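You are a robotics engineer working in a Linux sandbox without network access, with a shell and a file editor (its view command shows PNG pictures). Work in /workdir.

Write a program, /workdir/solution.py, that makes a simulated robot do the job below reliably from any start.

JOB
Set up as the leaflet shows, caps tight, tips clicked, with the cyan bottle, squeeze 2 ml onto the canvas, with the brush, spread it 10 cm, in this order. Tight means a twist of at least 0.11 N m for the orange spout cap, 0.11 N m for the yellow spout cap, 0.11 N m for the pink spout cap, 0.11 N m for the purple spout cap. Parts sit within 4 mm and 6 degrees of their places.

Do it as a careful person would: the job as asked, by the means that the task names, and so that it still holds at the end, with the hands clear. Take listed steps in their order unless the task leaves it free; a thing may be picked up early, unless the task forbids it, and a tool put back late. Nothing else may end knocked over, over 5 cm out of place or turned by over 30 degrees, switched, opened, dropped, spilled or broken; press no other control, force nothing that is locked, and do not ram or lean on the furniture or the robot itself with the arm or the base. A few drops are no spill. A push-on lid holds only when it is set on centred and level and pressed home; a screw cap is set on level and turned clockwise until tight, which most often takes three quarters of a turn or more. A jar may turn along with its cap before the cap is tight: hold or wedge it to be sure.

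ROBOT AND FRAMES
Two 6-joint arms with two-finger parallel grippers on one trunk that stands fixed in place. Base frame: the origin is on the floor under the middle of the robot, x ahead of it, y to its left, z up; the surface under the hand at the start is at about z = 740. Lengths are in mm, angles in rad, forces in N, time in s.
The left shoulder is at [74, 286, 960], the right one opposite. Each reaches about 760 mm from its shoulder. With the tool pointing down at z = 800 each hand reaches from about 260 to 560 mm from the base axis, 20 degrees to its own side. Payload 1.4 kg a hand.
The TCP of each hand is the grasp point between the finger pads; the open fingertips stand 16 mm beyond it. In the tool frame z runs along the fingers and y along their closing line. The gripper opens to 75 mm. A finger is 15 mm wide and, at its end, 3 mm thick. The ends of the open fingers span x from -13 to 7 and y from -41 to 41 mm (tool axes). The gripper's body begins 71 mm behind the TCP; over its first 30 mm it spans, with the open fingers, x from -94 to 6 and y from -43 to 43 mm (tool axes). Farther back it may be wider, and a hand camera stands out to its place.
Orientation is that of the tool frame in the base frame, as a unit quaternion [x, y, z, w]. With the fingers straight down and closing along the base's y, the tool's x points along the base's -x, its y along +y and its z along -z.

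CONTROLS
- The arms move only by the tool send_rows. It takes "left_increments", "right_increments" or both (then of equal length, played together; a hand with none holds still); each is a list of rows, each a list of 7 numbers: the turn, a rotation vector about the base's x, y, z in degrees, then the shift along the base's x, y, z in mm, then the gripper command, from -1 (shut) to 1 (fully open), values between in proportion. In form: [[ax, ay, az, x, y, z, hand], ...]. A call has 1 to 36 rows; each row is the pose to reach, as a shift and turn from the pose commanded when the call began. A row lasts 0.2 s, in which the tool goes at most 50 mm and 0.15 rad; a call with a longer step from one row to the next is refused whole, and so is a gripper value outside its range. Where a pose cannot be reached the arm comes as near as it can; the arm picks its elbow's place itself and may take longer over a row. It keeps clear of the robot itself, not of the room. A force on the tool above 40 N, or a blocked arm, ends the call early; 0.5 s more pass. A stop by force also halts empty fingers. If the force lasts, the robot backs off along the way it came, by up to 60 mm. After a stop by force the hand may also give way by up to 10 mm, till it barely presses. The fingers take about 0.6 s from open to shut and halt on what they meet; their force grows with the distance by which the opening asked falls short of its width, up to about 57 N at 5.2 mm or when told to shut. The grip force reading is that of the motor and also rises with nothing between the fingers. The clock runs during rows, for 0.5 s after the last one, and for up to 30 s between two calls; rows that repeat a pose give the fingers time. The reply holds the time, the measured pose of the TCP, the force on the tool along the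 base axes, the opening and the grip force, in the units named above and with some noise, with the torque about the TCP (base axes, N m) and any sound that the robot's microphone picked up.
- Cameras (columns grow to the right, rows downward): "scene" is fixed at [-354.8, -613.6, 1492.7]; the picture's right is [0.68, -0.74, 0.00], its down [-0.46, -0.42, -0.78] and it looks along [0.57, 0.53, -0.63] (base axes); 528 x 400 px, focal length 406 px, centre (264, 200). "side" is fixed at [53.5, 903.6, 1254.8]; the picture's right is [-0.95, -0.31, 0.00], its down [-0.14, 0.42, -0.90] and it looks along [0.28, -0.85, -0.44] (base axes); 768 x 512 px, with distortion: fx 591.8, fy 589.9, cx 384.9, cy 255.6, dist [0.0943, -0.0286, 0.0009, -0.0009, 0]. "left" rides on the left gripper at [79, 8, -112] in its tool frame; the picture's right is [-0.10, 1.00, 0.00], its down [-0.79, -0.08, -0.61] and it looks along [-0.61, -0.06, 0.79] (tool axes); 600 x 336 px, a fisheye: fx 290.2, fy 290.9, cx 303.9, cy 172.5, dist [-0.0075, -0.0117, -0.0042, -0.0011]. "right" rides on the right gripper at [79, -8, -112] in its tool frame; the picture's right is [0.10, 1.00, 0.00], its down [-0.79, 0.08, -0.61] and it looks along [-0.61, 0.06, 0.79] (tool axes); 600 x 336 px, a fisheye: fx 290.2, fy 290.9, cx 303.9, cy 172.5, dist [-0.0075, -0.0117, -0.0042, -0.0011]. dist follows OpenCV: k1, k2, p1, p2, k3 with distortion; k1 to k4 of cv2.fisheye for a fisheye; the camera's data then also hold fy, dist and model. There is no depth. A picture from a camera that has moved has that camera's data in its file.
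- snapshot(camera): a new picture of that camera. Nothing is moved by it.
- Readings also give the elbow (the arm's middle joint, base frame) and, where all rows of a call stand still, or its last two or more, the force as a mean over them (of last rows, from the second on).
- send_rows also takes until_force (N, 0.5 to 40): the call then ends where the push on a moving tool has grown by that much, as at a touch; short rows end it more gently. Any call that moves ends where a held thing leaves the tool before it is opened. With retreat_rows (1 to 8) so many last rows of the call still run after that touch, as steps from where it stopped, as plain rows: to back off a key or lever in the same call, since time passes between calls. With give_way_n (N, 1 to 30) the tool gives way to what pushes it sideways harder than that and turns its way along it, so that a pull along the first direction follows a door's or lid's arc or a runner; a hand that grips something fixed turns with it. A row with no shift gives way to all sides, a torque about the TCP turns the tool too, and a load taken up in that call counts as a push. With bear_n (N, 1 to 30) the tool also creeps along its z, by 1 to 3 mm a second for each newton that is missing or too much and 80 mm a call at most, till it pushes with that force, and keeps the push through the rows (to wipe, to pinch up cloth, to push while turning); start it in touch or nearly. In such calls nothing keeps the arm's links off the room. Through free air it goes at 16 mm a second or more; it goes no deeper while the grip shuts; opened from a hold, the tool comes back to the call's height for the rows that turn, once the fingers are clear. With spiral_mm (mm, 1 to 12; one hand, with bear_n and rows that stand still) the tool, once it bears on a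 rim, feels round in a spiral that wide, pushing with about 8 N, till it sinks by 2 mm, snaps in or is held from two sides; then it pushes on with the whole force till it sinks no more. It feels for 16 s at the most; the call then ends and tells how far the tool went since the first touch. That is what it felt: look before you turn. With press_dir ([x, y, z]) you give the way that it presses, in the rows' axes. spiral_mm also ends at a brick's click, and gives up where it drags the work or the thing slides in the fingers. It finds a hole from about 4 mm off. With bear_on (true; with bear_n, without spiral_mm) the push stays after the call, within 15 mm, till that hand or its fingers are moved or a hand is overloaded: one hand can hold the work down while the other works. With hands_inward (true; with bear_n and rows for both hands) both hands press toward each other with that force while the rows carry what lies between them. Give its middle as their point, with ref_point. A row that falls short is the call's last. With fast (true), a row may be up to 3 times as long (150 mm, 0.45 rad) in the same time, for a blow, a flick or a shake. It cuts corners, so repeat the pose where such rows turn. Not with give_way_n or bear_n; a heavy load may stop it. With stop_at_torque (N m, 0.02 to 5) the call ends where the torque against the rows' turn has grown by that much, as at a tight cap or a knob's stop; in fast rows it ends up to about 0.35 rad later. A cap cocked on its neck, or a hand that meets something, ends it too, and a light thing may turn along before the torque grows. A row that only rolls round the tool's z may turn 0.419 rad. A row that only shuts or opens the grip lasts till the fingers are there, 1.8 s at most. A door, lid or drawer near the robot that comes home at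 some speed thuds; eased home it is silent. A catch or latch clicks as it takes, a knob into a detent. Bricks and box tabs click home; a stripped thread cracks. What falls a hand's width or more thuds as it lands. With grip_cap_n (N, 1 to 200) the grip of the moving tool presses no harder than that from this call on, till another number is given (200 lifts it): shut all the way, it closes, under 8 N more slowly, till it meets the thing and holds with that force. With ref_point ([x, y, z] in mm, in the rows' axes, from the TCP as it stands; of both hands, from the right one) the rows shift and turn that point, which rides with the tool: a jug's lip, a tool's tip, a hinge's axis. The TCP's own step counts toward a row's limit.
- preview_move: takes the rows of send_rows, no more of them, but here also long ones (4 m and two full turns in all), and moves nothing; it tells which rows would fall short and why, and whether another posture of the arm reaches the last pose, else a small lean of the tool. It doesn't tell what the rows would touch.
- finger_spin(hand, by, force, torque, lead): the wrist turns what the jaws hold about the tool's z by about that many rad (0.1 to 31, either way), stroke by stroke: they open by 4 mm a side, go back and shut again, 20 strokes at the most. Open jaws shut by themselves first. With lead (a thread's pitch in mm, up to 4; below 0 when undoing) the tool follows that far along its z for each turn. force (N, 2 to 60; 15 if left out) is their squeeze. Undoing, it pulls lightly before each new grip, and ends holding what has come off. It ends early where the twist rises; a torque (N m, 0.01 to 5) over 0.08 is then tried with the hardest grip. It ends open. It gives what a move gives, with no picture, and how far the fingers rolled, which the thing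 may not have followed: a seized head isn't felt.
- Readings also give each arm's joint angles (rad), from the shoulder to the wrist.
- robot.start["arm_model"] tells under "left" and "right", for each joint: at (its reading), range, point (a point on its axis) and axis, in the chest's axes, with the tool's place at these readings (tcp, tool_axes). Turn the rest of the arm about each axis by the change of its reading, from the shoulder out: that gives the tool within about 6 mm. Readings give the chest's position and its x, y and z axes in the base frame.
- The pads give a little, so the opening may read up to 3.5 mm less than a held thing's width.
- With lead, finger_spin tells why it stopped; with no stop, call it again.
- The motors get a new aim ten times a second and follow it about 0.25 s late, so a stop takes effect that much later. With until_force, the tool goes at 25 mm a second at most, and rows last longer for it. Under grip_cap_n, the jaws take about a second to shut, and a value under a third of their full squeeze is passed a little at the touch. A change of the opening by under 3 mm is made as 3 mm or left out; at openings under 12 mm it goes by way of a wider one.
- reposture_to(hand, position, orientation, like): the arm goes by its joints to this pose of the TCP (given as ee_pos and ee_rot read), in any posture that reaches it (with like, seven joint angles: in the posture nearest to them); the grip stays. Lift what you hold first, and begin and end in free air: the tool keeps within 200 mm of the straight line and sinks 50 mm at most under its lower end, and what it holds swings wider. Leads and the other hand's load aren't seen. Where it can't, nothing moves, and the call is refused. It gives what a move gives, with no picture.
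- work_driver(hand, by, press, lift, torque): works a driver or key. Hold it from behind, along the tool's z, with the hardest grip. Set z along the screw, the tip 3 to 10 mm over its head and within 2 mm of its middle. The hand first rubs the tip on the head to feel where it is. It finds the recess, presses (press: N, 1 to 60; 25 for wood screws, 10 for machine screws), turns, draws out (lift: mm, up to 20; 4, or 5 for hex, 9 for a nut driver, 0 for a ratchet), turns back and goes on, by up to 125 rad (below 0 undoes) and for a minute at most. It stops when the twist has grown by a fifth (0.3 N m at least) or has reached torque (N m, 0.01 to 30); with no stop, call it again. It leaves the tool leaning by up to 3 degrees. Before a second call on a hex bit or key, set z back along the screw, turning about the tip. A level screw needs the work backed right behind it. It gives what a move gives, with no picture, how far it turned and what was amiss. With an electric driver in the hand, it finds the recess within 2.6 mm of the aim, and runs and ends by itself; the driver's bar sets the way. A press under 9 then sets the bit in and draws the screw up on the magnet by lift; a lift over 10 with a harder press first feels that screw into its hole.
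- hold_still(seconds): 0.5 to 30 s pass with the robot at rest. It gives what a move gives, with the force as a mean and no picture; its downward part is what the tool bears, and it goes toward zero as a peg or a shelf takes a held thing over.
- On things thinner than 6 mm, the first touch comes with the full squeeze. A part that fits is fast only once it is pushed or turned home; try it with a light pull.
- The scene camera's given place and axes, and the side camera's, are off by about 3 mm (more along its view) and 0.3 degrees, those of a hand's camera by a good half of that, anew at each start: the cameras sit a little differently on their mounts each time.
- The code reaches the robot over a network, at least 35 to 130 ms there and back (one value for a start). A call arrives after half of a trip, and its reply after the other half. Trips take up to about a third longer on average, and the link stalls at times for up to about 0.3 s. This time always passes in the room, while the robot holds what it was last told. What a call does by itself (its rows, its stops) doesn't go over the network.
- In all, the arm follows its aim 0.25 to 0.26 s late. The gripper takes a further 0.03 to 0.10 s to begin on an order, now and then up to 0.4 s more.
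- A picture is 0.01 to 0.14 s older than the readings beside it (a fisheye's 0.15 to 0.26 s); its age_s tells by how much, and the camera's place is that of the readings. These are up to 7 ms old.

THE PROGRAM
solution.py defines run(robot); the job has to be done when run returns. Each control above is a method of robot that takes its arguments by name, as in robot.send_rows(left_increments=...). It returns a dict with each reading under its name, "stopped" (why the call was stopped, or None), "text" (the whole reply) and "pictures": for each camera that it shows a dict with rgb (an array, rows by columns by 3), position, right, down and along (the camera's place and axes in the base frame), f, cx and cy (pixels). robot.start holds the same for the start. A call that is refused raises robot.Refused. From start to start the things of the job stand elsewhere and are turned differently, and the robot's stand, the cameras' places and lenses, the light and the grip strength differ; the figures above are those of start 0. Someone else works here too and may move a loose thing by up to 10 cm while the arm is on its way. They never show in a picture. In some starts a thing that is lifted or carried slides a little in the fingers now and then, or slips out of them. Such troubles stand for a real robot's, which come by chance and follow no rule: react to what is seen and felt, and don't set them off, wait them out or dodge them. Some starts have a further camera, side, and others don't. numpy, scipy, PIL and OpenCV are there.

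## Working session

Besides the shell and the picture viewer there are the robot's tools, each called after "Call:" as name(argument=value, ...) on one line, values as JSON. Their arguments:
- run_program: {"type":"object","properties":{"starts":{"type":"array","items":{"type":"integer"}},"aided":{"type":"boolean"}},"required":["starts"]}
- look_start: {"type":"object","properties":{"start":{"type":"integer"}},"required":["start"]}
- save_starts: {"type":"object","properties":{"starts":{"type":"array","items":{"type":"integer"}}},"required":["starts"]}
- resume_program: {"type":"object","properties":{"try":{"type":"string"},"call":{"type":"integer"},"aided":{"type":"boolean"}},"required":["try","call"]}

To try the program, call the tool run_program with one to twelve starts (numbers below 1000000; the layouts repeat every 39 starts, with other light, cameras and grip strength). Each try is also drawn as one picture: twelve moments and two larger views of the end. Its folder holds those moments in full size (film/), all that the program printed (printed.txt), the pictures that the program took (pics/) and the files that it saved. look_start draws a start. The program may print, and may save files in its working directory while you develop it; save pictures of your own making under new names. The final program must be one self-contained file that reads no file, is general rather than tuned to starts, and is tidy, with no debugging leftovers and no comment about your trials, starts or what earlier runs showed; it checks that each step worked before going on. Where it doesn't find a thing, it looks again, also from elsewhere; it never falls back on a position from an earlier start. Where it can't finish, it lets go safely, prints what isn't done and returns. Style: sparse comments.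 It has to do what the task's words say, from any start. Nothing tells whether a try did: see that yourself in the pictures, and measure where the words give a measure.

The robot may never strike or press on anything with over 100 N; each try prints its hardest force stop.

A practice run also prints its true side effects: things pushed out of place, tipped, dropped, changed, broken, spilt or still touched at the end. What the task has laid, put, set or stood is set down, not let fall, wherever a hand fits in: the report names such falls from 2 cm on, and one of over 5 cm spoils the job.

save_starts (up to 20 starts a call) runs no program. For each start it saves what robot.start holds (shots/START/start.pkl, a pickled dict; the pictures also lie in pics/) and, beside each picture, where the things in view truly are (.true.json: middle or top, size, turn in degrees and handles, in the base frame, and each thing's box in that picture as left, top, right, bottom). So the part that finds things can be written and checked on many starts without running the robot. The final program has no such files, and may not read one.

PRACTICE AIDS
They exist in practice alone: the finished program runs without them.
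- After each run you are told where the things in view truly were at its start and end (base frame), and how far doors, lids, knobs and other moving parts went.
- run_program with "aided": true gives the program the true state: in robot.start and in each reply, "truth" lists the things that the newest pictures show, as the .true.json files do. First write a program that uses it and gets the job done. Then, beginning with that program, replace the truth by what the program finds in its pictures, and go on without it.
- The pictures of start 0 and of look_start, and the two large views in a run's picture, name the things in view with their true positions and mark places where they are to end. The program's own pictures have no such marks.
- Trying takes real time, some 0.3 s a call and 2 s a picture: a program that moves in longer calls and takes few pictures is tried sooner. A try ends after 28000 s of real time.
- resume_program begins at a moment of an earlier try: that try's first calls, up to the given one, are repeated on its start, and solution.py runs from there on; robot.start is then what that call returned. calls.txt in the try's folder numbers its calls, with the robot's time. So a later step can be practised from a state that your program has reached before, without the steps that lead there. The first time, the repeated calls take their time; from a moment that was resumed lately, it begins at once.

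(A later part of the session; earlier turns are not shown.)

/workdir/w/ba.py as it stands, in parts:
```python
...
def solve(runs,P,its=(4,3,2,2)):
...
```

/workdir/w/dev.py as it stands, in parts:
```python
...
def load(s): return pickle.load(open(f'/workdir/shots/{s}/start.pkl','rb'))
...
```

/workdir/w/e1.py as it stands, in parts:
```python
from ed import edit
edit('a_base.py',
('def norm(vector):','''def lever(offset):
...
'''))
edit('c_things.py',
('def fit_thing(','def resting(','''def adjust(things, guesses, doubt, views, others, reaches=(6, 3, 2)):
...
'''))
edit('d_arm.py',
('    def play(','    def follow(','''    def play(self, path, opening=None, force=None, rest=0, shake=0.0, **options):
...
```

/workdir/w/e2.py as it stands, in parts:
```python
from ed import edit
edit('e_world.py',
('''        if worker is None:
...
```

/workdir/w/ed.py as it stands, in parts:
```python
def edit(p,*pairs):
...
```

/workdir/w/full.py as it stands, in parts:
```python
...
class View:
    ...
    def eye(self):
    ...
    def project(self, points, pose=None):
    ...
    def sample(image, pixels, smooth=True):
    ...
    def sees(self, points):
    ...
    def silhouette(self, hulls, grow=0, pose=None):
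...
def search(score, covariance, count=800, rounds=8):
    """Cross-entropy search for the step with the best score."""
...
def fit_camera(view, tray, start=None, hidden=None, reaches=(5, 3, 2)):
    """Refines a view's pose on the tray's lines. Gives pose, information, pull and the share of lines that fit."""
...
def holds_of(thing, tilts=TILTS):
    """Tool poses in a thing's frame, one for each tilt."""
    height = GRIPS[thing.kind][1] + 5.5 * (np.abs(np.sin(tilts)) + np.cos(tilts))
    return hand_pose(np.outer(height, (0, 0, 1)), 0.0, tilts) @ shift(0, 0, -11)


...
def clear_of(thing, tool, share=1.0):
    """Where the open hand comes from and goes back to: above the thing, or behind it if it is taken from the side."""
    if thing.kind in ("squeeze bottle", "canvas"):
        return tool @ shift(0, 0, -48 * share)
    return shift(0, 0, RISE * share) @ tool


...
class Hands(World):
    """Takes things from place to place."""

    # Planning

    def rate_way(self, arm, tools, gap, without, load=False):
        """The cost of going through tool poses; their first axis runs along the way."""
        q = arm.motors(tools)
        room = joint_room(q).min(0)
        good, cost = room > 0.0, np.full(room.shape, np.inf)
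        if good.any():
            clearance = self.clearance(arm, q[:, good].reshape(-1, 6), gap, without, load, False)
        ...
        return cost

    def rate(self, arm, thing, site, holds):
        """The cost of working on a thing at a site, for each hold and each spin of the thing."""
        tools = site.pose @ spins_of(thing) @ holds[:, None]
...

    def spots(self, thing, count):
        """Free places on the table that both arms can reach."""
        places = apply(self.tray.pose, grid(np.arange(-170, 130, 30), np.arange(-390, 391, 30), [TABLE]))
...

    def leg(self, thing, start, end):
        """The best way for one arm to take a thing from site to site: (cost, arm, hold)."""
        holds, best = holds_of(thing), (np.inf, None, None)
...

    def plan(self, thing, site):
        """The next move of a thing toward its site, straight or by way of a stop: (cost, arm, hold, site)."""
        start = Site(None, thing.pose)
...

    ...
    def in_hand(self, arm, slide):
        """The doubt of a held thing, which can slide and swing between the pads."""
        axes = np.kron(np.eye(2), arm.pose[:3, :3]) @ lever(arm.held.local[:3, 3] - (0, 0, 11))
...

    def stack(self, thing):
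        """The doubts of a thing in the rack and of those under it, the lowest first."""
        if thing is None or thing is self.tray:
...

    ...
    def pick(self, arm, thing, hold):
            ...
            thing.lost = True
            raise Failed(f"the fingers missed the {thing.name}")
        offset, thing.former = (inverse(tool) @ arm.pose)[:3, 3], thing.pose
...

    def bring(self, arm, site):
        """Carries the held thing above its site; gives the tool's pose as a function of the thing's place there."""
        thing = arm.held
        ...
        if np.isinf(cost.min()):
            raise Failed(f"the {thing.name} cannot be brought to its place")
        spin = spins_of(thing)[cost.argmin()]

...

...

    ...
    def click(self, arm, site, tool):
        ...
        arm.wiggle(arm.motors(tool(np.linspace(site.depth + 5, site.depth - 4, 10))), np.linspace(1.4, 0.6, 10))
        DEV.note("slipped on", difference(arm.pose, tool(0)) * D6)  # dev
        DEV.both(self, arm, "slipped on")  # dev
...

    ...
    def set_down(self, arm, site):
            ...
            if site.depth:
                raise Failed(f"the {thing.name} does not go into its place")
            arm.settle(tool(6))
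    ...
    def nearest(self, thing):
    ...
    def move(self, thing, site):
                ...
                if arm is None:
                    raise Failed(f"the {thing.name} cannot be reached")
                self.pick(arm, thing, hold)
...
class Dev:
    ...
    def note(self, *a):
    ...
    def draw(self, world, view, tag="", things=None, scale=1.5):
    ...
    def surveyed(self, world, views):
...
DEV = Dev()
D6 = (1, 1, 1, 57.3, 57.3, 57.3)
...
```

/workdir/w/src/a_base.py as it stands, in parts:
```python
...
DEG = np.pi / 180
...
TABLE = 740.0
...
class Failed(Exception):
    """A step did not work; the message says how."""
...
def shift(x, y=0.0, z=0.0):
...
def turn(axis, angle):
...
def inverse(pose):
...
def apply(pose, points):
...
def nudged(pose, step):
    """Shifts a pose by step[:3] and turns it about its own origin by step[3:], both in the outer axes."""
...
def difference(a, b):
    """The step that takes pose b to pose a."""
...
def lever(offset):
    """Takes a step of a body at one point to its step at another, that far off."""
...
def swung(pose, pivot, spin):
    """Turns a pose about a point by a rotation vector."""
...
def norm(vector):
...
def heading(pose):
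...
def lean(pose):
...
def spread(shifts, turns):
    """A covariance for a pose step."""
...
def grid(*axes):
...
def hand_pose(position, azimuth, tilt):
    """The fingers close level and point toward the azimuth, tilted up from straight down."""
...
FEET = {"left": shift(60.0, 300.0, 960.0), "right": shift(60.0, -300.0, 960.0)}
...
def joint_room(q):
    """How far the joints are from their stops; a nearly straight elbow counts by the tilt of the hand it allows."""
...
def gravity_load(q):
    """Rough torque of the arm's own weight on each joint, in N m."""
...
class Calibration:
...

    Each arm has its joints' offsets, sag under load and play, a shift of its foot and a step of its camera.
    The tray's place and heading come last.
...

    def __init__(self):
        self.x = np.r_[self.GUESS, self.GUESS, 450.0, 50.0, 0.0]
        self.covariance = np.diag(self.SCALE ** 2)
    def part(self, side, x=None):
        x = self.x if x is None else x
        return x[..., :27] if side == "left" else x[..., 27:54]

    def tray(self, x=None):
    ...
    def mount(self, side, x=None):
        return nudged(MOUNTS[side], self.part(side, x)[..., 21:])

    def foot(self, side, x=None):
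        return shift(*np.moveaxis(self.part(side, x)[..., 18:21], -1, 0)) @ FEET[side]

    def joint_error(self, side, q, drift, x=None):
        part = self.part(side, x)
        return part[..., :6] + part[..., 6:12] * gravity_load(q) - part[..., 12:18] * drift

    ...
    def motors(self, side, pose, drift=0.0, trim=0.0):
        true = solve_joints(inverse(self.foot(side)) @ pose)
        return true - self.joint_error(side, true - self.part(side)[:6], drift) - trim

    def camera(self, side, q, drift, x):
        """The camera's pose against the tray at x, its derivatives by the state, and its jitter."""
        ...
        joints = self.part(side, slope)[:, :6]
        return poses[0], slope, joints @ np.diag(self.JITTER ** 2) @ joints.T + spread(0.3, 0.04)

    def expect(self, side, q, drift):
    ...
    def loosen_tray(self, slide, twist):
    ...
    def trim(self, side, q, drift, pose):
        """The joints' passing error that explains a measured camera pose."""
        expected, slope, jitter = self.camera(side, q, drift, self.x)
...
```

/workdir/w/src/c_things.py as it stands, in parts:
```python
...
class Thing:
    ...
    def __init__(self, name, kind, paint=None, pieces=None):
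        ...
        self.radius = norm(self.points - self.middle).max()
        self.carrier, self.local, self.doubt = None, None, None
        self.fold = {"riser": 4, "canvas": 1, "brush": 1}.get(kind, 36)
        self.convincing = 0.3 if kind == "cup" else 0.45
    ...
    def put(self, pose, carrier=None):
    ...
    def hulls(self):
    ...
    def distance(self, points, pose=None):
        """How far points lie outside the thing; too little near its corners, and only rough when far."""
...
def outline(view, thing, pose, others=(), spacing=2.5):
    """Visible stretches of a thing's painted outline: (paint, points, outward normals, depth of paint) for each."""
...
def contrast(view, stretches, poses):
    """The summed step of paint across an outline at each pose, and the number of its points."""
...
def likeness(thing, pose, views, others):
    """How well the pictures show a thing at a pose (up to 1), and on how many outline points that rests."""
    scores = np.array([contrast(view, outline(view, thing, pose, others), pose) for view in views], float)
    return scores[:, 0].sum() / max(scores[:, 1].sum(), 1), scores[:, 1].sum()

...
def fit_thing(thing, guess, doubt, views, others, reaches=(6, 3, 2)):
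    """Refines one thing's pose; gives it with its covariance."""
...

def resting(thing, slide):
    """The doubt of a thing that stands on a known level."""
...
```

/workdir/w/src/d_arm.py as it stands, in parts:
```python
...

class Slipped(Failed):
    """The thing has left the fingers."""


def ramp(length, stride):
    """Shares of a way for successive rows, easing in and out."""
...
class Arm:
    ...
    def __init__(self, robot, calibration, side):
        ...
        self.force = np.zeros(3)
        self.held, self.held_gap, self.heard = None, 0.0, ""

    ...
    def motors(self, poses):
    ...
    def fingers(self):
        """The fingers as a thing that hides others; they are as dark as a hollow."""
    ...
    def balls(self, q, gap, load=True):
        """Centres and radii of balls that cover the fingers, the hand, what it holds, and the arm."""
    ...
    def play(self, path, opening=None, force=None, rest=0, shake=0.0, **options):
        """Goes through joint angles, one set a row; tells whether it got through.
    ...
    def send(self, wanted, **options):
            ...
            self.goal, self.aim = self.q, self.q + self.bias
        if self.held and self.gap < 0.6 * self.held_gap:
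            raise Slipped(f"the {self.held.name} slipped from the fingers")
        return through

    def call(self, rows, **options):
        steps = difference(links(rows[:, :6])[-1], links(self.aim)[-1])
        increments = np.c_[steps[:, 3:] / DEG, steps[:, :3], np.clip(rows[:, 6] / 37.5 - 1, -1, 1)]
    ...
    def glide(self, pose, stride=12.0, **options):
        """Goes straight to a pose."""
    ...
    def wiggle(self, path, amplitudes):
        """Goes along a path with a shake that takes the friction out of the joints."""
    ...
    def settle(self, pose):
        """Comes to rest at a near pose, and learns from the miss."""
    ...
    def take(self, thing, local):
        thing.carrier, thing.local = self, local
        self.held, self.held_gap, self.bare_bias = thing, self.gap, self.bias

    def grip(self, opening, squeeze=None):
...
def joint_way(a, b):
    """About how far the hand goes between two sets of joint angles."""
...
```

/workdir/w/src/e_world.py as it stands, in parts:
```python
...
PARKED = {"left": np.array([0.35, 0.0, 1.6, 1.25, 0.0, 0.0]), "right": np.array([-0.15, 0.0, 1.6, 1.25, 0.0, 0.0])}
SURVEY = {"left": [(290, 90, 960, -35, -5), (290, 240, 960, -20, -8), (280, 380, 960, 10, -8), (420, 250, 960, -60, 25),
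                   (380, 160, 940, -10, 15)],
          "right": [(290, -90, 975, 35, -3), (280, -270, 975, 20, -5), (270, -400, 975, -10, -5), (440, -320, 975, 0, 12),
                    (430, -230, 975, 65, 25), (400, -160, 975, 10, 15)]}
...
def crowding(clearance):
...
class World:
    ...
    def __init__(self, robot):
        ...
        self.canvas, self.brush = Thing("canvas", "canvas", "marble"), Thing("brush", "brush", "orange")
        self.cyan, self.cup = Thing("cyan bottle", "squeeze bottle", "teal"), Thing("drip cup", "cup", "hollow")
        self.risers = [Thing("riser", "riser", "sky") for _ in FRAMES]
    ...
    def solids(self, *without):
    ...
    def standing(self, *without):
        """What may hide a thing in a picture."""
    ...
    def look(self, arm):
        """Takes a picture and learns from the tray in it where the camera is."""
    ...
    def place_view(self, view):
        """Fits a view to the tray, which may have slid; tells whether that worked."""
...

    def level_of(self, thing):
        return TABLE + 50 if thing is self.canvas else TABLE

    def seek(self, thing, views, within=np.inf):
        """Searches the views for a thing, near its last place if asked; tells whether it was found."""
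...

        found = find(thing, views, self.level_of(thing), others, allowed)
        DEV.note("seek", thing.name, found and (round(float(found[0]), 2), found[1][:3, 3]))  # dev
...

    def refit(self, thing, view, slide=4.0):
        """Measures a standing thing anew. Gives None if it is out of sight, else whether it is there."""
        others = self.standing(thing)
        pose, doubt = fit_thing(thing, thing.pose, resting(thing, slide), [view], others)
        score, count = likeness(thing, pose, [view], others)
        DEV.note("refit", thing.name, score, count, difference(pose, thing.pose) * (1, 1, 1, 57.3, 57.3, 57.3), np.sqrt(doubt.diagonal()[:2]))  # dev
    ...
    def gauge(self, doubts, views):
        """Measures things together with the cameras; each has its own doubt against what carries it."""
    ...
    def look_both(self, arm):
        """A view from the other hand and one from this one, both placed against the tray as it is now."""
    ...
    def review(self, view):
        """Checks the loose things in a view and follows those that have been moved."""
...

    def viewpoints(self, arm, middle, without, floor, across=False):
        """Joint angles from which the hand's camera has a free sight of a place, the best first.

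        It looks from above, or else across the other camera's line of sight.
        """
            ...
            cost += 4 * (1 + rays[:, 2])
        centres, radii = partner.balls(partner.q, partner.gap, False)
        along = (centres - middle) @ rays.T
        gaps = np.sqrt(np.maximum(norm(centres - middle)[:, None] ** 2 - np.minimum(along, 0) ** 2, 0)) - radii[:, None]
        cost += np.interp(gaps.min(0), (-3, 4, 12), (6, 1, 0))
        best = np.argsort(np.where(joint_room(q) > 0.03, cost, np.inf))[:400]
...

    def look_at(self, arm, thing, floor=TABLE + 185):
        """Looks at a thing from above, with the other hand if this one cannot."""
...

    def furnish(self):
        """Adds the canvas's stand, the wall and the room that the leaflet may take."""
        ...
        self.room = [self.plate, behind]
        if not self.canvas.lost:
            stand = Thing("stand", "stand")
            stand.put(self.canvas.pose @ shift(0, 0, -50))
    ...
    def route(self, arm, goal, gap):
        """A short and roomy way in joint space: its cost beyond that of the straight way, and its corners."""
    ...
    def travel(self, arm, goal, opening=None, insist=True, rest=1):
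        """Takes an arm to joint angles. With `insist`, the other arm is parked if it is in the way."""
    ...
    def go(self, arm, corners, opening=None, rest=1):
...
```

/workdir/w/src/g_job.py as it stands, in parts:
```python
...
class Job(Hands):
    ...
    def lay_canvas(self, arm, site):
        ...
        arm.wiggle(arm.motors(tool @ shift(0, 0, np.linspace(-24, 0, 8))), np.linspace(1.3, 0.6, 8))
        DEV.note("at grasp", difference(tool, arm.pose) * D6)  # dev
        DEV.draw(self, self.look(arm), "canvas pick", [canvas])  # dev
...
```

View /workdir/w/a.png

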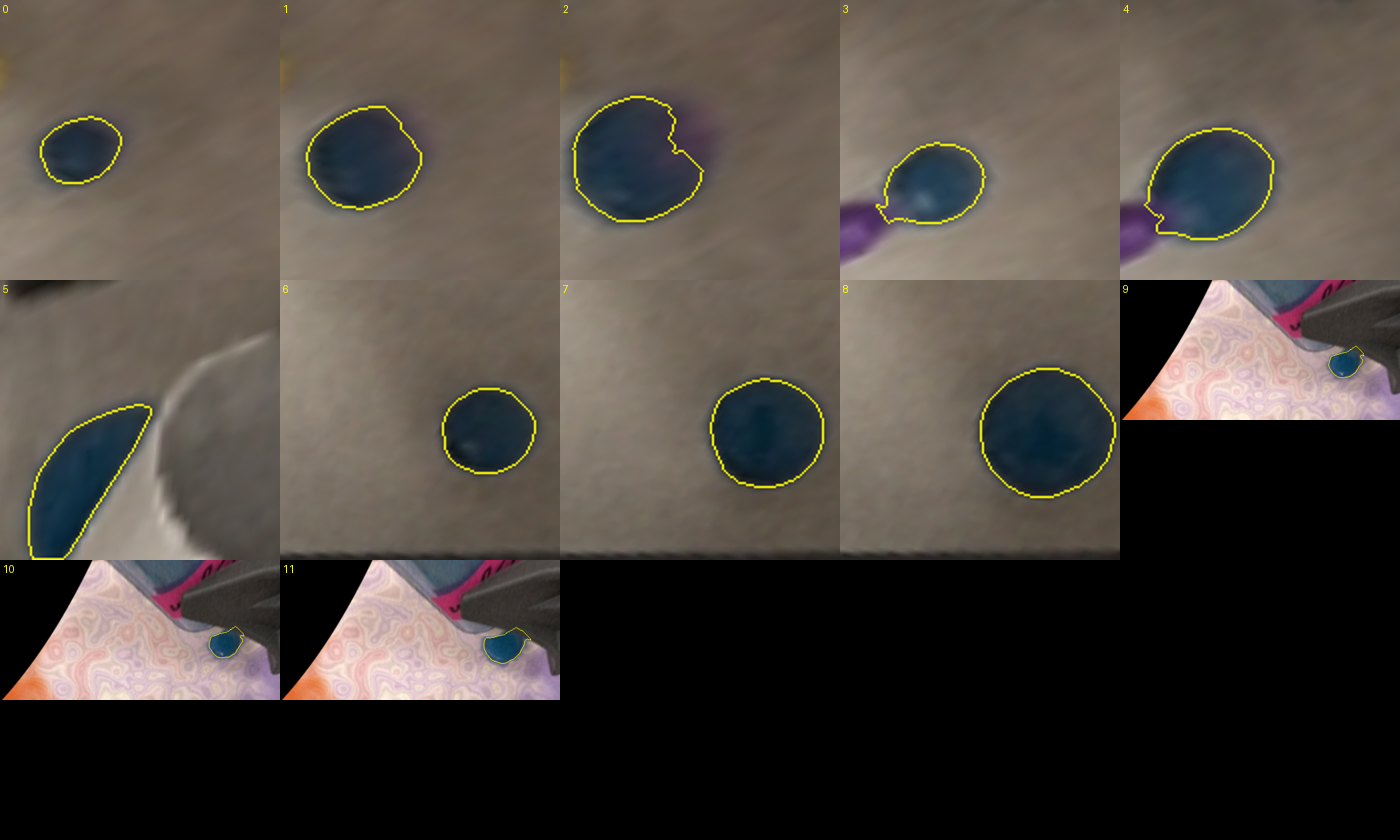

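```bash
cd /workdir/w; cp -r src src_old3; cat > e3.py <<'E'
from ed import edit
edit('a_base.py',
('    Each arm has its joints','    def __init__(self):\n        self.x', '''    Each arm has its joints' offsets, sag under load and play, a step of its foot and a step of its camera.
    The tray's place and heading come last.
    """
    UNITS = np.r_[np.full(18, DEG), np.tile(np.repeat((1, DEG), 3), 2)]
    GUESS = UNITS * np.ravel([(0, 0.13, 0.43, 0, 0, 0), (0, 0.04, 0, 0.25, 0.7, 0), (0.11, 0.02, 0, 0, 0.03, 0),
                              (0, 0, -2, 0.08, -0.83, 0), (0, 0, 0, -0.08, -0.11, 0)])
    DOUBT = UNITS * np.ravel([(1, 0.6, 0.7, 2.5, 2, 3), (0.001, 0.015, 0.02, 0.06, 0.3, 0.05), np.full(6, 0.015),
                              (8, 8, 2.5, 0.2, 0.45, 0.001), (1.2, 1, 1.8, 0.15, 0.15, 0.3)])
    BACKLASH = np.array([0, 0, 0, 0.12, 0.04, 0]) * DEG
    JITTER = np.array([0.05, 0.035, 0.04, 0.05, 0.05, 0.06]) * DEG
    SCALE = np.r_[DOUBT, DOUBT, 70.0, 90.0, 3 * DEG]

'''),
('x[..., :27] if side == "left" else x[..., 27:54]','x[..., :30] if side == "left" else x[..., 30:60]'),
('self.part(side, x)[..., 21:])','self.part(side, x)[..., 24:])'),
('shift(*np.moveaxis(self.part(side, x)[..., 18:21], -1, 0)) @ FEET[side]','nudged(FEET[side], self.part(side, x)[..., 18:24])'),
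('''        part = self.part(side, x)
        return part[..., :6] + part[..., 6:12] * gravity_load(q) - part[..., 12:18] * drift''',
'''        part, load = self.part(side, x), gravity_load(q)
        return part[..., :6] + part[..., 6:12] * load - part[..., 12:18] * drift + self.BACKLASH * np.tanh(load / 0.05)'''),
('spread(0.3, 0.04)','spread(0.25, 0.03)'),
('''        return true - self.joint_error(side, true - self.part(side)[:6], drift) - trim''',
'''        return true - self.joint_error(side, true - self.part(side)[:6], drift) - trim'''))

edit('d_arm.py',
('''class Slipped(Failed):
    """The thing has left the fingers."""


''',''),
('self.held, self.held_gap, self.heard = None, 0.0, ""','self.held, self.grasp, self.held_gap, self.heard = None, None, 0.0, ""'),
('''        if self.held and self.gap < 0.6 * self.held_gap:
            raise Slipped(f"the {self.held.name} slipped from the fingers")
''','''        if self.held and self.gap < 0.6 * self.held_gap:
            thing, pose = self.held, self.held.pose
            self.forget(shift(*pose[:2, 3], thing.level) @ turn("z", heading(pose)))
            thing.lost = True
            raise Failed(f"the {thing.name} slipped from the fingers")
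'''),
('''        self.held, self.held_gap, self.bare_bias = thing, self.gap, self.bias
''','''        self.held, self.grasp, self.held_gap, self.bare_bias = thing, local, self.gap, self.bias

    def forget(self, pose, carrier=None):
        """Notes that the held thing is now at a pose of its own."""
        self.held.put(pose, carrier)
        self.held.doubt = resting(self.held, 2.0)
        self.held, self.bias = None, self.bare_bias
'''))

edit('c_things.py',
('self.carrier, self.local, self.doubt = None, None, None\n','self.carrier, self.local, self.doubt, self.home = None, None, None, None\n        self.level = TABLE + 50 * (kind == "canvas")\n'),
('''    scores = np.array([contrast(view, outline(view, thing, pose, others), pose) for view in views], float)
''','''    scores = np.array([contrast(view, outline(view, thing, pose, others), pose) for view in views], float)
'''),
('def resting(thing, slide):','''def track(thing, doubt, views, others):
    """Searches widely around a thing's pose; gives the best one with its covariance."""
    outlines = [outline(view, thing, thing.pose, others, 5.0) for view in views]

    def score(steps):
        parts = [contrast(view, stretches, nudged(thing.pose, steps)) for view, stretches in zip(views, outlines)]
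        return sum(total for total, _ in parts) / (3 + sum(count for _, count in parts))

    return fit_thing(thing, nudged(thing.pose, search(score, doubt, 400, 6)), doubt, views, others)


def resting(thing, slide):'''))

edit('e_world.py',
('''    def level_of(self, thing):
        return TABLE + 50 if thing is self.canvas else TABLE

''',''),
('self.level_of(thing)','thing.level'),
('    def viewpoints(self, arm, middle, without, floor, across=False):','    def viewpoints(self, arm, middle, without, floor, across=False, margin=0.0):'),
("It looks from above, or else across the other camera's line of sight.","It looks from above, or else across the other camera's line of sight. With a margin, that much around\n        the place must be clear of the other hand and of its load."),
('partner.balls(partner.q, partner.gap, False)','partner.balls(partner.q, partner.gap, margin > 0)'),
('np.interp(gaps.min(0), (-3, 4, 12), (6, 1, 0))','np.interp(gaps.min(0), (-3, 4 + margin, 12 + margin), (6, 1, 0))'),
('    def look_at(self, arm, thing, floor','    def furnish(self):','''    def nearest(self, place):
        return min(self.arms, key=lambda arm: norm(FEET[arm.side][:3, 3] - place))

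    def look_at(self, place, without=(), floor=TABLE + 185):
        """Looks at a place from above with a free hand, the nearer if it can; gives None if neither can."""
        for arm in self.nearest(place), self.other(self.nearest(place)):
            for choice in self.viewpoints(arm, place, without, floor)[:1] if arm.held is None else ():
                self.travel(arm, choice, 10)
                view = self.look(arm)
                self.review(view)
                return view
        return None

    def inspect(self, thing, slide=4.0):
        """Looks at a thing from above and measures it; tells whether it is there."""
        view = self.look_at(apply(thing.pose, thing.middle)[0], (thing,), thing.level + 185)
        there = None if view is None else self.refit(thing, view, slide)
        thing.lost = thing.lost if there is None else not there
        return not thing.lost

    def hunt(self, thing, looks=30):
        """Looks for a lost thing, first around its last place and then all over the table."""
        places = apply(self.tray.pose, grid(np.arange(-170, 300, 90), np.arange(-630, 631, 90), [TABLE]))
        last = self.tray.pose[:3, 3] + (0, -250, TABLE) if thing.local is None else thing.pose[:3, 3]
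        places = np.vstack([last, places[np.argsort(norm(places - last))]])
        for _ in range(looks):
            if len(places) == 0:
                break
            view = self.look_at(places[0] + (0, 0, 10), (thing,), TABLE + 210)
            places = places[1:]
            if view is not None:
                if (not thing.lost or self.seek(thing, [view])) and self.inspect(thing):
                    return True
                hidden = view.silhouette([hull for other in self.standing(thing, self.tray) for hull in other.hulls()], 4)
                seen = view.sees(places) & (view.sample(hidden, view.project(places), False) == 0) if len(places) else []
                places = places[~(seen & (norm(places - view.eye) < 340))] if len(places) else places
        return False

    def locate(self, thing, accuracy=2.0):
        """Makes sure of a loose thing's place, and looks for others that have gone missing."""
        for other in self.things:
            if other.lost and other.local is not None and other is not thing and not self.hunt(other, 4):
                other.local = None
        if not thing.lost and thing.doubt[:2, :2].trace() > accuracy ** 2:
            self.inspect(thing)
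        if thing.lost and not self.hunt(thing):
            raise Failed(f"the {thing.name} was not found")

    def watch(self, worker, middle, without, across=True, margin=0.0):
        """Brings the free hand's camera to where it sees what the working hand does at a place."""
        arm = self.other(worker)
        for choice in self.viewpoints(arm, middle, without, TABLE + 130, across, margin)[:60:20]:
            corners = self.route(arm, choice, arm.gap)[1] if joint_way(arm.goal, choice) > 5 else ()
            if corners is not None:
                if len(corners):
                    self.go(arm, corners, 10)
                return True
        return False

    def survey(self):
        """Calibrates both hands on the tray and finds the things."""
        views = []
        for arm in self.arms:
            self.go(arm, PARKED[arm.side], 10, 0)
        for swing in 0, 15, -15:
            for arm in self.arms:
                if arm.side not in self.white:
                    for x, y, z, azimuth, tilt in SURVEY[arm.side]:
                        self.go(arm, arm.motors(hand_pose((x, y, z), (azimuth + swing) * DEG, (tilt + abs(swing) / 2) * DEG)))
                        views.append(self.look(arm))
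                    self.go(arm, PARKED[arm.side], rest=0)
        if len(self.white) < 2:
            raise Failed("the tray was not found")
        for view in views:
            view.white, view.cache = self.white[view.arm.side], {}
            view.placed = view.placed or self.place_view(view)
        for view in views:
            view.pose, view.doubt = self.calibration.expect(view.arm.side, view.q, view.drift)
            fit = fit_camera(view, self.tray.pose)
            if fit is not None and fit[3] > 0.55:
                view.pose = fit[0]
        for thing in self.things:
            self.seek(thing, views)
        self.furnish()
        DEV.surveyed(self, views)  # dev

'''),
('''        if not self.canvas.lost:
''','''        if not self.canvas.lost and self.canvas.carrier is None:
'''))
E
python e3.py
cat > src/f_hands.py <<'E'


# ---------------------------------------------------------------- picking up and setting down

# Width between the fingers, height of their lowest corner, squeeze, weight.
GRIPS = {"riser": (35.5, 46.0, 25.0, 0.1), "bottle": (23.6, 97.0, 30.0, 1.0), "cap": (32.0, 2.5, 30.0, 0.0),
         "tip": (13.0, 8.0, 200.0, 0.0), "cup": (47.5, 42.0, 6.0, 0.1), "squeeze bottle": (45.0, 52.0, 2.0, 1.0),
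         "canvas": (18.0, 0.0, 200.0, 1.0), "brush": (20.0, 1.5, 200.0, 0.2)}
TILTS = np.array([-16, -8, 0, 8, 16, 24, 31, 37, 42, 46, 50, 55, 60, 66, 72]) * DEG
RISE = 32.0
CANT = 5 * DEG


def holds_of(thing, tilts=TILTS):
    """Tool poses in a thing's frame, one for each tilt."""
    height = GRIPS[thing.kind][1] + 5.5 * (np.abs(np.sin(tilts)) + np.cos(tilts))
    return hand_pose(np.outer(height, (0, 0, 1)), 0.0, tilts) @ shift(0, 0, -11)


def spins_of(thing):
    return turn("z", np.arange(thing.fold) * 2 * np.pi / thing.fold)


def clear_of(thing, tool, share=1.0):
    """Where the open hand comes from and goes back to: above the thing, or behind it if it is taken from the side."""
    if thing.kind in ("squeeze bottle", "canvas"):
        return tool @ shift(0, 0, -48 * share)
    return shift(0, 0, RISE * share) @ tool


def canted(angle):
    """Tips a riser onto its front left foot, or with a negative angle onto the right one."""
    angle = np.asarray(angle, float)[..., None]
    corner = np.where(angle < 0, (22.3, -22.3, 0), (22.3, 22.3, 0))
    return swung(np.eye(4), corner, np.cross((0, 0, 1), corner) * np.abs(angle) / norm(corner)[..., None])


class Site:
    """Where a thing is to go: a pose on a carrier, entered from above by some depth."""

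    def __init__(self, carrier, local, depth=0.0, keyed=False):
        self.carrier, self.local, self.depth, self.keyed = carrier, local, depth, keyed

    @property
    def pose(self):
        return self.local if self.carrier is None else self.carrier.pose @ self.local


class Hands(World):
    """Takes things from place to place."""

    # Planning

    def rate_way(self, arm, tools, gap, without, load=False):
        """The cost of going through tool poses; their first axis runs along the way."""
        q = arm.motors(tools)
        room = joint_room(q).min(0)
        good, cost = room > 0.0, np.full(room.shape, np.inf)
        if good.any():
            clearance = self.clearance(arm, q[:, good].reshape(-1, 6), gap, without, load, False)
            cost[good] = (crowding(clearance.reshape(len(q), -1).min(0) - 1) + (0.12 / (room[good] + 0.02)) ** 2
                          + 0.25 * (q[0, good, 4:] ** 2).sum(-1))
        return cost

    def rate(self, arm, thing, site, holds):
        """The cost of working on a thing at a site, for each hold and each spin of the thing."""
        poses = site.pose @ spins_of(thing)
        tools = poses @ holds[:, None]
        way = [tools, clear_of(thing, tools, 0.7), shift(0, 0, RISE + site.depth) @ tools]
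        if thing.kind == "riser" and site.depth:
            way.append(shift(0, 0, 12) @ poses @ canted(CANT) @ holds[:, None])
        return self.rate_way(arm, np.array(way), GRIPS[thing.kind][0] + 14, (thing,)) + (np.pi - lean(tools)) ** 2

    def spots(self, thing, count):
        """Free places on the table that both arms can reach."""
        places = apply(self.tray.pose, grid(np.arange(-170, 130, 30), np.arange(-390, 391, 30), [TABLE]))
        free = np.min([other.distance(places + (0, 0, height)) for other in self.solids(thing) + self.room for height in (8, 50)], 0)
        reach = np.max([norm(places[:, :2] - foot[:2, 3]) for foot in FEET.values()], 0)
        cost = crowding((free - 28) / 3) + (reach / 480) ** 6
        chosen = []
        while len(chosen) < count and np.isfinite(cost.min()):
            chosen.append(places[cost.argmin()])
            cost[norm(places - chosen[-1]) < 55] = np.inf
        return chosen

    def leg(self, thing, start, end):
        """The best way for one arm to take a thing from site to site: (cost, arm, hold)."""
        holds, best = holds_of(thing), (np.inf, None, None)
        for arm in self.arms:
            there = self.rate(arm, thing, end, holds).min(1)
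            if there.min() < best[0]:
                cost = self.rate(arm, thing, start, holds) + there[:, None]
                tilt, spin = np.unravel_index(cost.argmin(), cost.shape)
                if cost.min() < best[0]:
                    best = cost.min(), arm, spins_of(thing)[spin] @ holds[tilt]
        return best

    def plan(self, thing, site):
        """The next move of a thing toward its site, straight or by way of a stop: (cost, arm, hold, site)."""
        start = Site(None, thing.pose)
        best = *self.leg(thing, start, site), site
        for place in self.spots(thing, 5) if best[0] > 10 else ():
            for angle in (0, 30, 60) if thing.fold == 4 else (0,):
                stop = Site(None, shift(*place) @ turn("z", angle * DEG))
                cost, arm, hold = self.leg(thing, start, stop)
                if cost + 6 < best[0]:
                    cost += 6 + self.leg(thing, stop, site)[0]
                    best = (cost, arm, hold, stop) if cost < best[0] else best
        DEV.note("plan", thing.name, best[0], best[1] and best[1].side, "direct" if best[3] is site else best[3].pose[:2, 3], best[1] and 180 - lean(best[2]) / DEG)  # dev
        if best[1] is None:
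            raise Failed(f"the {thing.name} cannot be reached")
        return best

    # Measuring

    def in_hand(self, arm, slide, swing):
        """The doubt of a held thing, which can slide and swing between the pads."""
        axes = np.kron(np.eye(2), arm.pose[:3, :3]) @ lever(arm.held.local[:3, 3] - (0, 0, 11))
        return axes @ spread((slide, 0.7, slide), (0.3, swing, 0.3)) @ axes.T

    def stack(self, thing):
        """The doubts of a thing in the rack and of those under it, the lowest first."""
        if thing is None or thing is self.tray:
            return {}
        own = spread((1.2, 1.2, 0.3), (0.1, 0.1, 0.01)) if thing.carrier is self.tray else spread(0.2, (0.2, 0.2, 0.01))
        return {**self.stack(thing.carrier), thing: own}

    def views_of(self, arm, watched):
        return self.look_both(arm) if watched else [self.look(arm)]

    def measure(self, arm, carrier, watched, slide=1.2, swing=0.5):
        """Measures how the held thing lies in the hand, which is as it was taken unless it has clearly slid."""
        thing, views = arm.held, self.views_of(arm, watched)
        thing.local = arm.grasp
        others, doubt = self.standing(), self.in_hand(arm, slide, swing)
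        kept = fit_thing(thing, thing.pose, doubt, views, others)[0]
        pose, covariance = track(thing, self.in_hand(arm, 5.0, 7.0), views, others)
        step = difference(pose, thing.pose)
        surprise = step @ np.linalg.solve(doubt + covariance, step)
        gain = likeness(thing, pose, views, others)[0] - likeness(thing, kept, views, others)[0]
        DEV.note("  slid?", thing.name, surprise, gain, np.r_[arm.pose[:3, :3].T @ step[:3], arm.pose[:3, :3].T @ step[3:]] * D6, np.sqrt(covariance.diagonal()) * D6)  # dev
        if surprise > 25 and gain > -0.01:
            thing.put(pose, arm)
            arm.grasp = thing.local
            DEV.note("SLID", thing.name)  # dev
        self.gauge({**self.stack(carrier), thing: doubt}, views)
        DEV.note("measured", thing.name, likeness(thing, thing.pose, views, self.standing()), thing.pose[:3, 3], "lean", lean(thing.pose) / DEG, DEV.true(thing))  # dev

    # Acting

    def pick(self, arm, thing, hold):
        width, _, squeeze, weight = GRIPS[thing.kind]
        if thing.fold > 1:
            spin = turn("z", np.arctan2(-hold[0, 1], hold[1, 1]))
            thing.local, hold = thing.local @ spin, inverse(spin) @ hold
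        planned = thing.pose
        self.travel(arm, arm.motors(clear_of(thing, planned @ hold)), width + 14)
        view = self.look(arm)
        there = self.refit(thing, view, max(1.5, np.sqrt(thing.doubt[:2, :2].trace())))
        if there is False:
            there = self.refit(thing, view, 8.0, wide=True)
        DEV.draw(self, view, "pick", [thing])  # dev
        thing.lost = there is False
        step = difference(thing.pose, planned)
        self.review(view)
        if there is False or norm(step[:3]) > 10 or abs(step[5]) > 12 * DEG:
            raise Failed(f"the {thing.name} has been moved")
        tool = thing.pose @ hold
        arm.settle(clear_of(thing, tool, 0.19))
        arm.glide(clear_of(thing, tool, -0.07), 4.0)
        miss = difference(tool, arm.pose)
        DEV.note("at grasp", miss[:3], DEV.true(thing), thing.pose[:3, 3])  # dev
        if norm(miss[:3]) < 7:
            arm.grip(0, squeeze)
        if abs(arm.gap - width + 1) > 4:
            arm.grip(width + 14)
            arm.glide(clear_of(thing, arm.target))
            thing.lost = True
            raise Failed(f"the fingers missed the {thing.name}")
        if thing.home is None or thing.kind not in ("squeeze bottle", "brush"):
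            thing.home = Site(thing.carrier, thing.local, keyed=True)
        offset = (inverse(tool) @ arm.pose)[:3, 3]
        arm.take(thing, shift(-offset[0], 0, -offset[2]) @ inverse(hold))
        arm.glide(shift(0, 0, RISE) @ arm.target, force=(0, 0, weight))

    def bring(self, arm, site):
        """Carries the held thing above its site; gives the tool's pose as a function of the thing's place there."""
        thing = arm.held
        cost = self.rate(arm, thing, site, inverse(thing.local)[None])[0, :1 if site.keyed else None]
        if np.isinf(cost.min()):
            raise Failed(f"the {thing.name} cannot be brought to its place")
        spin = spins_of(thing)[cost.argmin()]

        def tool(height, x=0.0, y=0.0, cant=0.0):
            return site.pose @ spin @ shift(x, y, height) @ canted(cant) @ inverse(thing.local)

        self.travel(arm, arm.motors(tool(site.depth + 24)))
        return tool

    def line_up(self, arm, site, watched, pose, tolerance):
        """Settles at a pose, which is a function of what has been measured, till the cameras agree."""
        for _ in range(4):
            arm.settle(pose())
            self.measure(arm, site.carrier, watched)
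            DEV.note("lined up", difference(arm.pose, pose())[:3])  # dev
            if norm(difference(arm.pose, pose())[:2]) < tolerance:
                break

    def enter(self, arm, site, tool, watched, attempt):
        """Lowers a round thing lightly into the site, circling after a first attempt; tells whether it went in."""
        self.line_up(arm, site, watched, lambda: tool(site.depth + 6), 1.8)
        radius = (0, 1.8, 3.0, 4.0)[attempt % 4]
        row = np.arange(22 if radius else 12)
        height = np.interp(row, (1, 9), (site.depth + 5, max(site.depth - 12, -3)))
        circle = np.interp(row, (5, 10, 16, 20), (0, 0.6, 1, 0)) * radius * np.exp(0.9j * row)
        arm.wiggle(arm.motors(tool(height, circle.real, circle.imag)), np.interp(row, (0, len(row) - 4, len(row)), (1.2, 1.3, 0.4)))
        DEV.note("entered", attempt, difference(arm.pose, tool(0))[:3])  # dev
        return difference(arm.pose, tool(0))[2] < max(site.depth - 7, site.depth / 2)

    def seat(self, arm, site, tool, watched, attempt):
        """Dips one foot of a riser into the frame, slides it into the corner, eases off each wall and rights it."""
        side = -1 if attempt % 2 and joint_room(arm.motors(tool(12, cant=-CANT))) > 0.02 else 1
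        self.line_up(arm, site, watched, lambda: tool(site.depth + 5, -2.5, -2.5 * side, side * CANT), 2.5)
        keys = np.array([(0, 9, -2.5, -2.5, 1), (5, 1, -2.5, -2.5, 1), (10, 0, 3, 4.5, 1), (14, -0.5, -2.5, 4.5, 1), (17, -0.5, 2.5, 4.5, 1),
                         (21, -1, 2.5, -2, 0.8), (24, -1, 0.5, 1, 0.3), (28, -2, 0, 0, 0)])
        row = np.arange(29)
        height, x, y, cant = (np.interp(row, keys[:, 0], column) for column in keys.T[1:])
        arm.wiggle(arm.motors(tool(height, x, y * side, cant * side * CANT)), np.interp(row, (0, 25, 29), (1.2, 1.3, 0.4)))
        DEV.note("entered", attempt, difference(arm.pose, tool(0))[:3])  # dev
        return difference(arm.pose, tool(0))[2] < site.depth / 2

    def click(self, arm, site, tool, watched, attempt):
        """Sets a push fit on and presses it home; tells whether it snapped."""
        x, y = [(0, 0), (0, 0), (-1.3, 0), (1.3, 0), (0, 1.3), (0, -1.3)][attempt % 6]
        self.line_up(arm, site, watched, lambda: tool(site.depth + 5, x, y), 1.3)
        arm.wiggle(arm.motors(tool(np.linspace(site.depth + 4, site.depth - 0.5, 8), x, y)), np.linspace(1.4, 0.5, 8))
        DEV.note("slipped on", attempt, difference(arm.pose, tool(0, x, y)) * D6)  # dev
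        if norm(difference(arm.pose, tool(0, x, y))[:2]) > 2.2:
            return False
        for press in 14, 20:
            shares = np.array([0.04, 0.12, 0.25, 0.4, 0.55, 0.7, 0.85, 1, 1, 0.8, 0.6, 0.4, 0.2, 0])
            heights = np.interp(np.arange(len(shares)), (1, 7), (site.depth - 0.5, 0)) - press * shares / 8
            arm.play(arm.motors(tool(heights, x, y)), force=np.outer(press * shares, (0, 0, -1)), rest=1)
            miss = difference(arm.pose, tool(0, x, y))
            DEV.note("pressed", press, miss * D6)  # dev
            if "snap" in arm.heard:
                return True
            if miss[2] < 3 or norm(miss[:2]) > 3.5:
                break
        self.measure(arm, site.carrier, watched)
        miss = difference(arm.held.pose, site.pose)
        return miss[2] < 2 and norm(miss[:2]) < 2.5

    def set_down(self, arm, site):
        thing = arm.held
        tool = self.bring(arm, site)
        watched = site.depth > 0 and self.watch(arm, site.pose[:3, 3] + (0, 0, site.depth + 18), (site.carrier,))
        self.measure(arm, site.carrier, watched)
        if site.depth:
            insert = {"riser": self.seat, "tip": self.click}.get(thing.kind, self.enter)
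            DEV.trials(self, arm, site, tool, watched)  # dev
            for attempt in range(8):
                if insert(arm, site, tool, watched, attempt):
                    break
                arm.glide(tool(site.depth + 8))
            else:
                raise Failed(f"the {thing.name} does not go into its place")
        else:
            arm.settle(tool(6))
        arm.glide(tool(-3), 5.0, force=(0, 0, -1), rest=1)
        DEV.note("down", difference(arm.pose, tool(0)) * D6)  # dev
        self.calibration.loosen_tray(0.5, 0.1)
        place = site.pose[:3, 3] if site.depth else (*thing.pose[:2, 3], site.pose[2, 3])
        arm.forget(shift(*place) @ turn("z", heading(thing.pose)), site.carrier)
        arm.grip(GRIPS[thing.kind][0] + 12)
        arm.glide(clear_of(thing, arm.target), force=np.zeros(3))
        if site.depth:
            self.confirm(thing, site, self.views_of(arm, watched))

    def confirm(self, thing, site, views):
        """Checks that a thing sits in its site; if not, notes where it is and fails."""
        self.gauge({**self.stack(site.carrier), thing: spread((1.5, 1.5, 2.5), (1.5, 1.5, 3 if thing.fold < 5 else 0.01))}, views)
        score, count = likeness(thing, thing.pose, views, self.standing())
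        miss = difference(thing.pose, site.pose)
        DEV.note("PLACED", thing.name, score, count, miss[:3], lean(thing.pose) / DEG, DEV.true(thing))  # dev
        seated = norm(miss[:2]) < 3.5 and miss[2] < 3.2
        thing.put(shift(*thing.pose[:2, 3], site.pose[2, 3] + (0 if seated else miss[2])) @ turn("z", heading(thing.pose)), site.carrier)
        if count >= 10 and score < 0.7 * thing.convincing:
            thing.put(shift(*thing.pose[:2, 3], thing.level))
            thing.lost = True
        if thing.lost or not seated:
            raise Failed(f"the {thing.name} does not sit in its place")

    def move(self, thing, site):
        for _ in range(3):
            self.locate(thing, 1.0 if thing.kind == "tip" else 2.0)
            _, arm, hold, end = self.plan(thing, site)
            self.pick(arm, thing, hold)
            self.set_down(arm, end)
            if end is site:
                return
        raise Failed(f"the {thing.name} cannot be brought to its place")

    # Recovering

    def put_away(self, arm):
        """Sets the held thing down where it came from, or else on a free spot."""
        thing = arm.held
        for site in [thing.home] + [Site(None, shift(*place)) for place in self.spots(thing, 3) if thing.fold > 1]:
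            try:
                return self.set_down(arm, site)
            except Failed:
                if arm.held is None:
                    return

    def back_off(self, arm):
        """Takes the hand up, or else back, if it is close to anything."""
        if self.clearance(arm, arm.q[None], arm.gap)[0] < 12:
            poses = nudged(arm.pose, np.c_[np.outer((0, 0.5, 1), -30 * arm.pose[:3, 2]) + (0, 0, 40), np.zeros((3, 3))])
            reachable = poses[joint_room(arm.motors(poses)) > 0]
            if len(reachable):
                arm.glide(reachable[0], force=np.zeros(3))

    def recover(self):
        """Leaves both hands empty and clear of the things, as far as that can be done."""
        for arm in self.arms:
            try:
                self.back_off(arm)
                if arm.held is not None:
                    self.put_away(arm)
            except Failed:
                pass

    def insist(self, step, *arguments):
        """Repeats a step that went wrong, after getting the hands free."""
        for remaining in reversed(range(5)):
            try:
                return step(*arguments)
            except Failed as trouble:
                DEV.note("TROUBLE", trouble)  # dev
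                self.recover()
                if not remaining or any(arm.held for arm in self.arms):
                    raise
E
python - <<'E'
from ed import edit
edit('e_world.py',
('def refit(self, thing, view, slide=4.0):','def refit(self, thing, view, slide=4.0, wide=False):'),
('''        pose, doubt = fit_thing(thing, thing.pose, resting(thing, slide), [view], others)
''','''        doubt = resting(thing, slide)
        pose, doubt = track(thing, doubt, [view], others) if wide else fit_thing(thing, thing.pose, doubt, [view], others)
'''))
E
grep -n "former\|snap=\|self.measure\|look_at\|self.locate\|nearest\|self.release" src/g_job.py src/h_paint.py
```

```text
src/g_job.py:45:        self.refit(canvas, self.look_at(arm, canvas, TABLE + 230))
src/g_job.py:88:        self.measure(arm, site, True, 3.0)
src/g_job.py:92:            self.measure(arm, site, True, 1.0)
src/g_job.py:189:        self.move(self.tips[k], Site(self.caps[k], shift(0, 0, 29.5), 10.5, snap=True))
src/h_paint.py:12:    """The cells of a level surface that the patch of cyan paint nearest to a place on it covers."""
src/h_paint.py:40:        arm, holds, best = self.nearest(self.cyan), holds_of(self.cyan, TILTS[TILTS > 44 * DEG]), (np.inf,)
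src/h_paint.py:91:        self.locate(self.cyan, 2.0)
src/h_paint.py:96:        home = Site(None, self.cyan.former, keyed=True)
src/h_paint.py:106:        self.locate(brush, 2.0)
src/h_paint.py:112:        home = Site(None, brush.former, keyed=True)
src/h_paint.py:120:            self.measure(arm, Site(None, np.eye(4)), True, 2.0)
```

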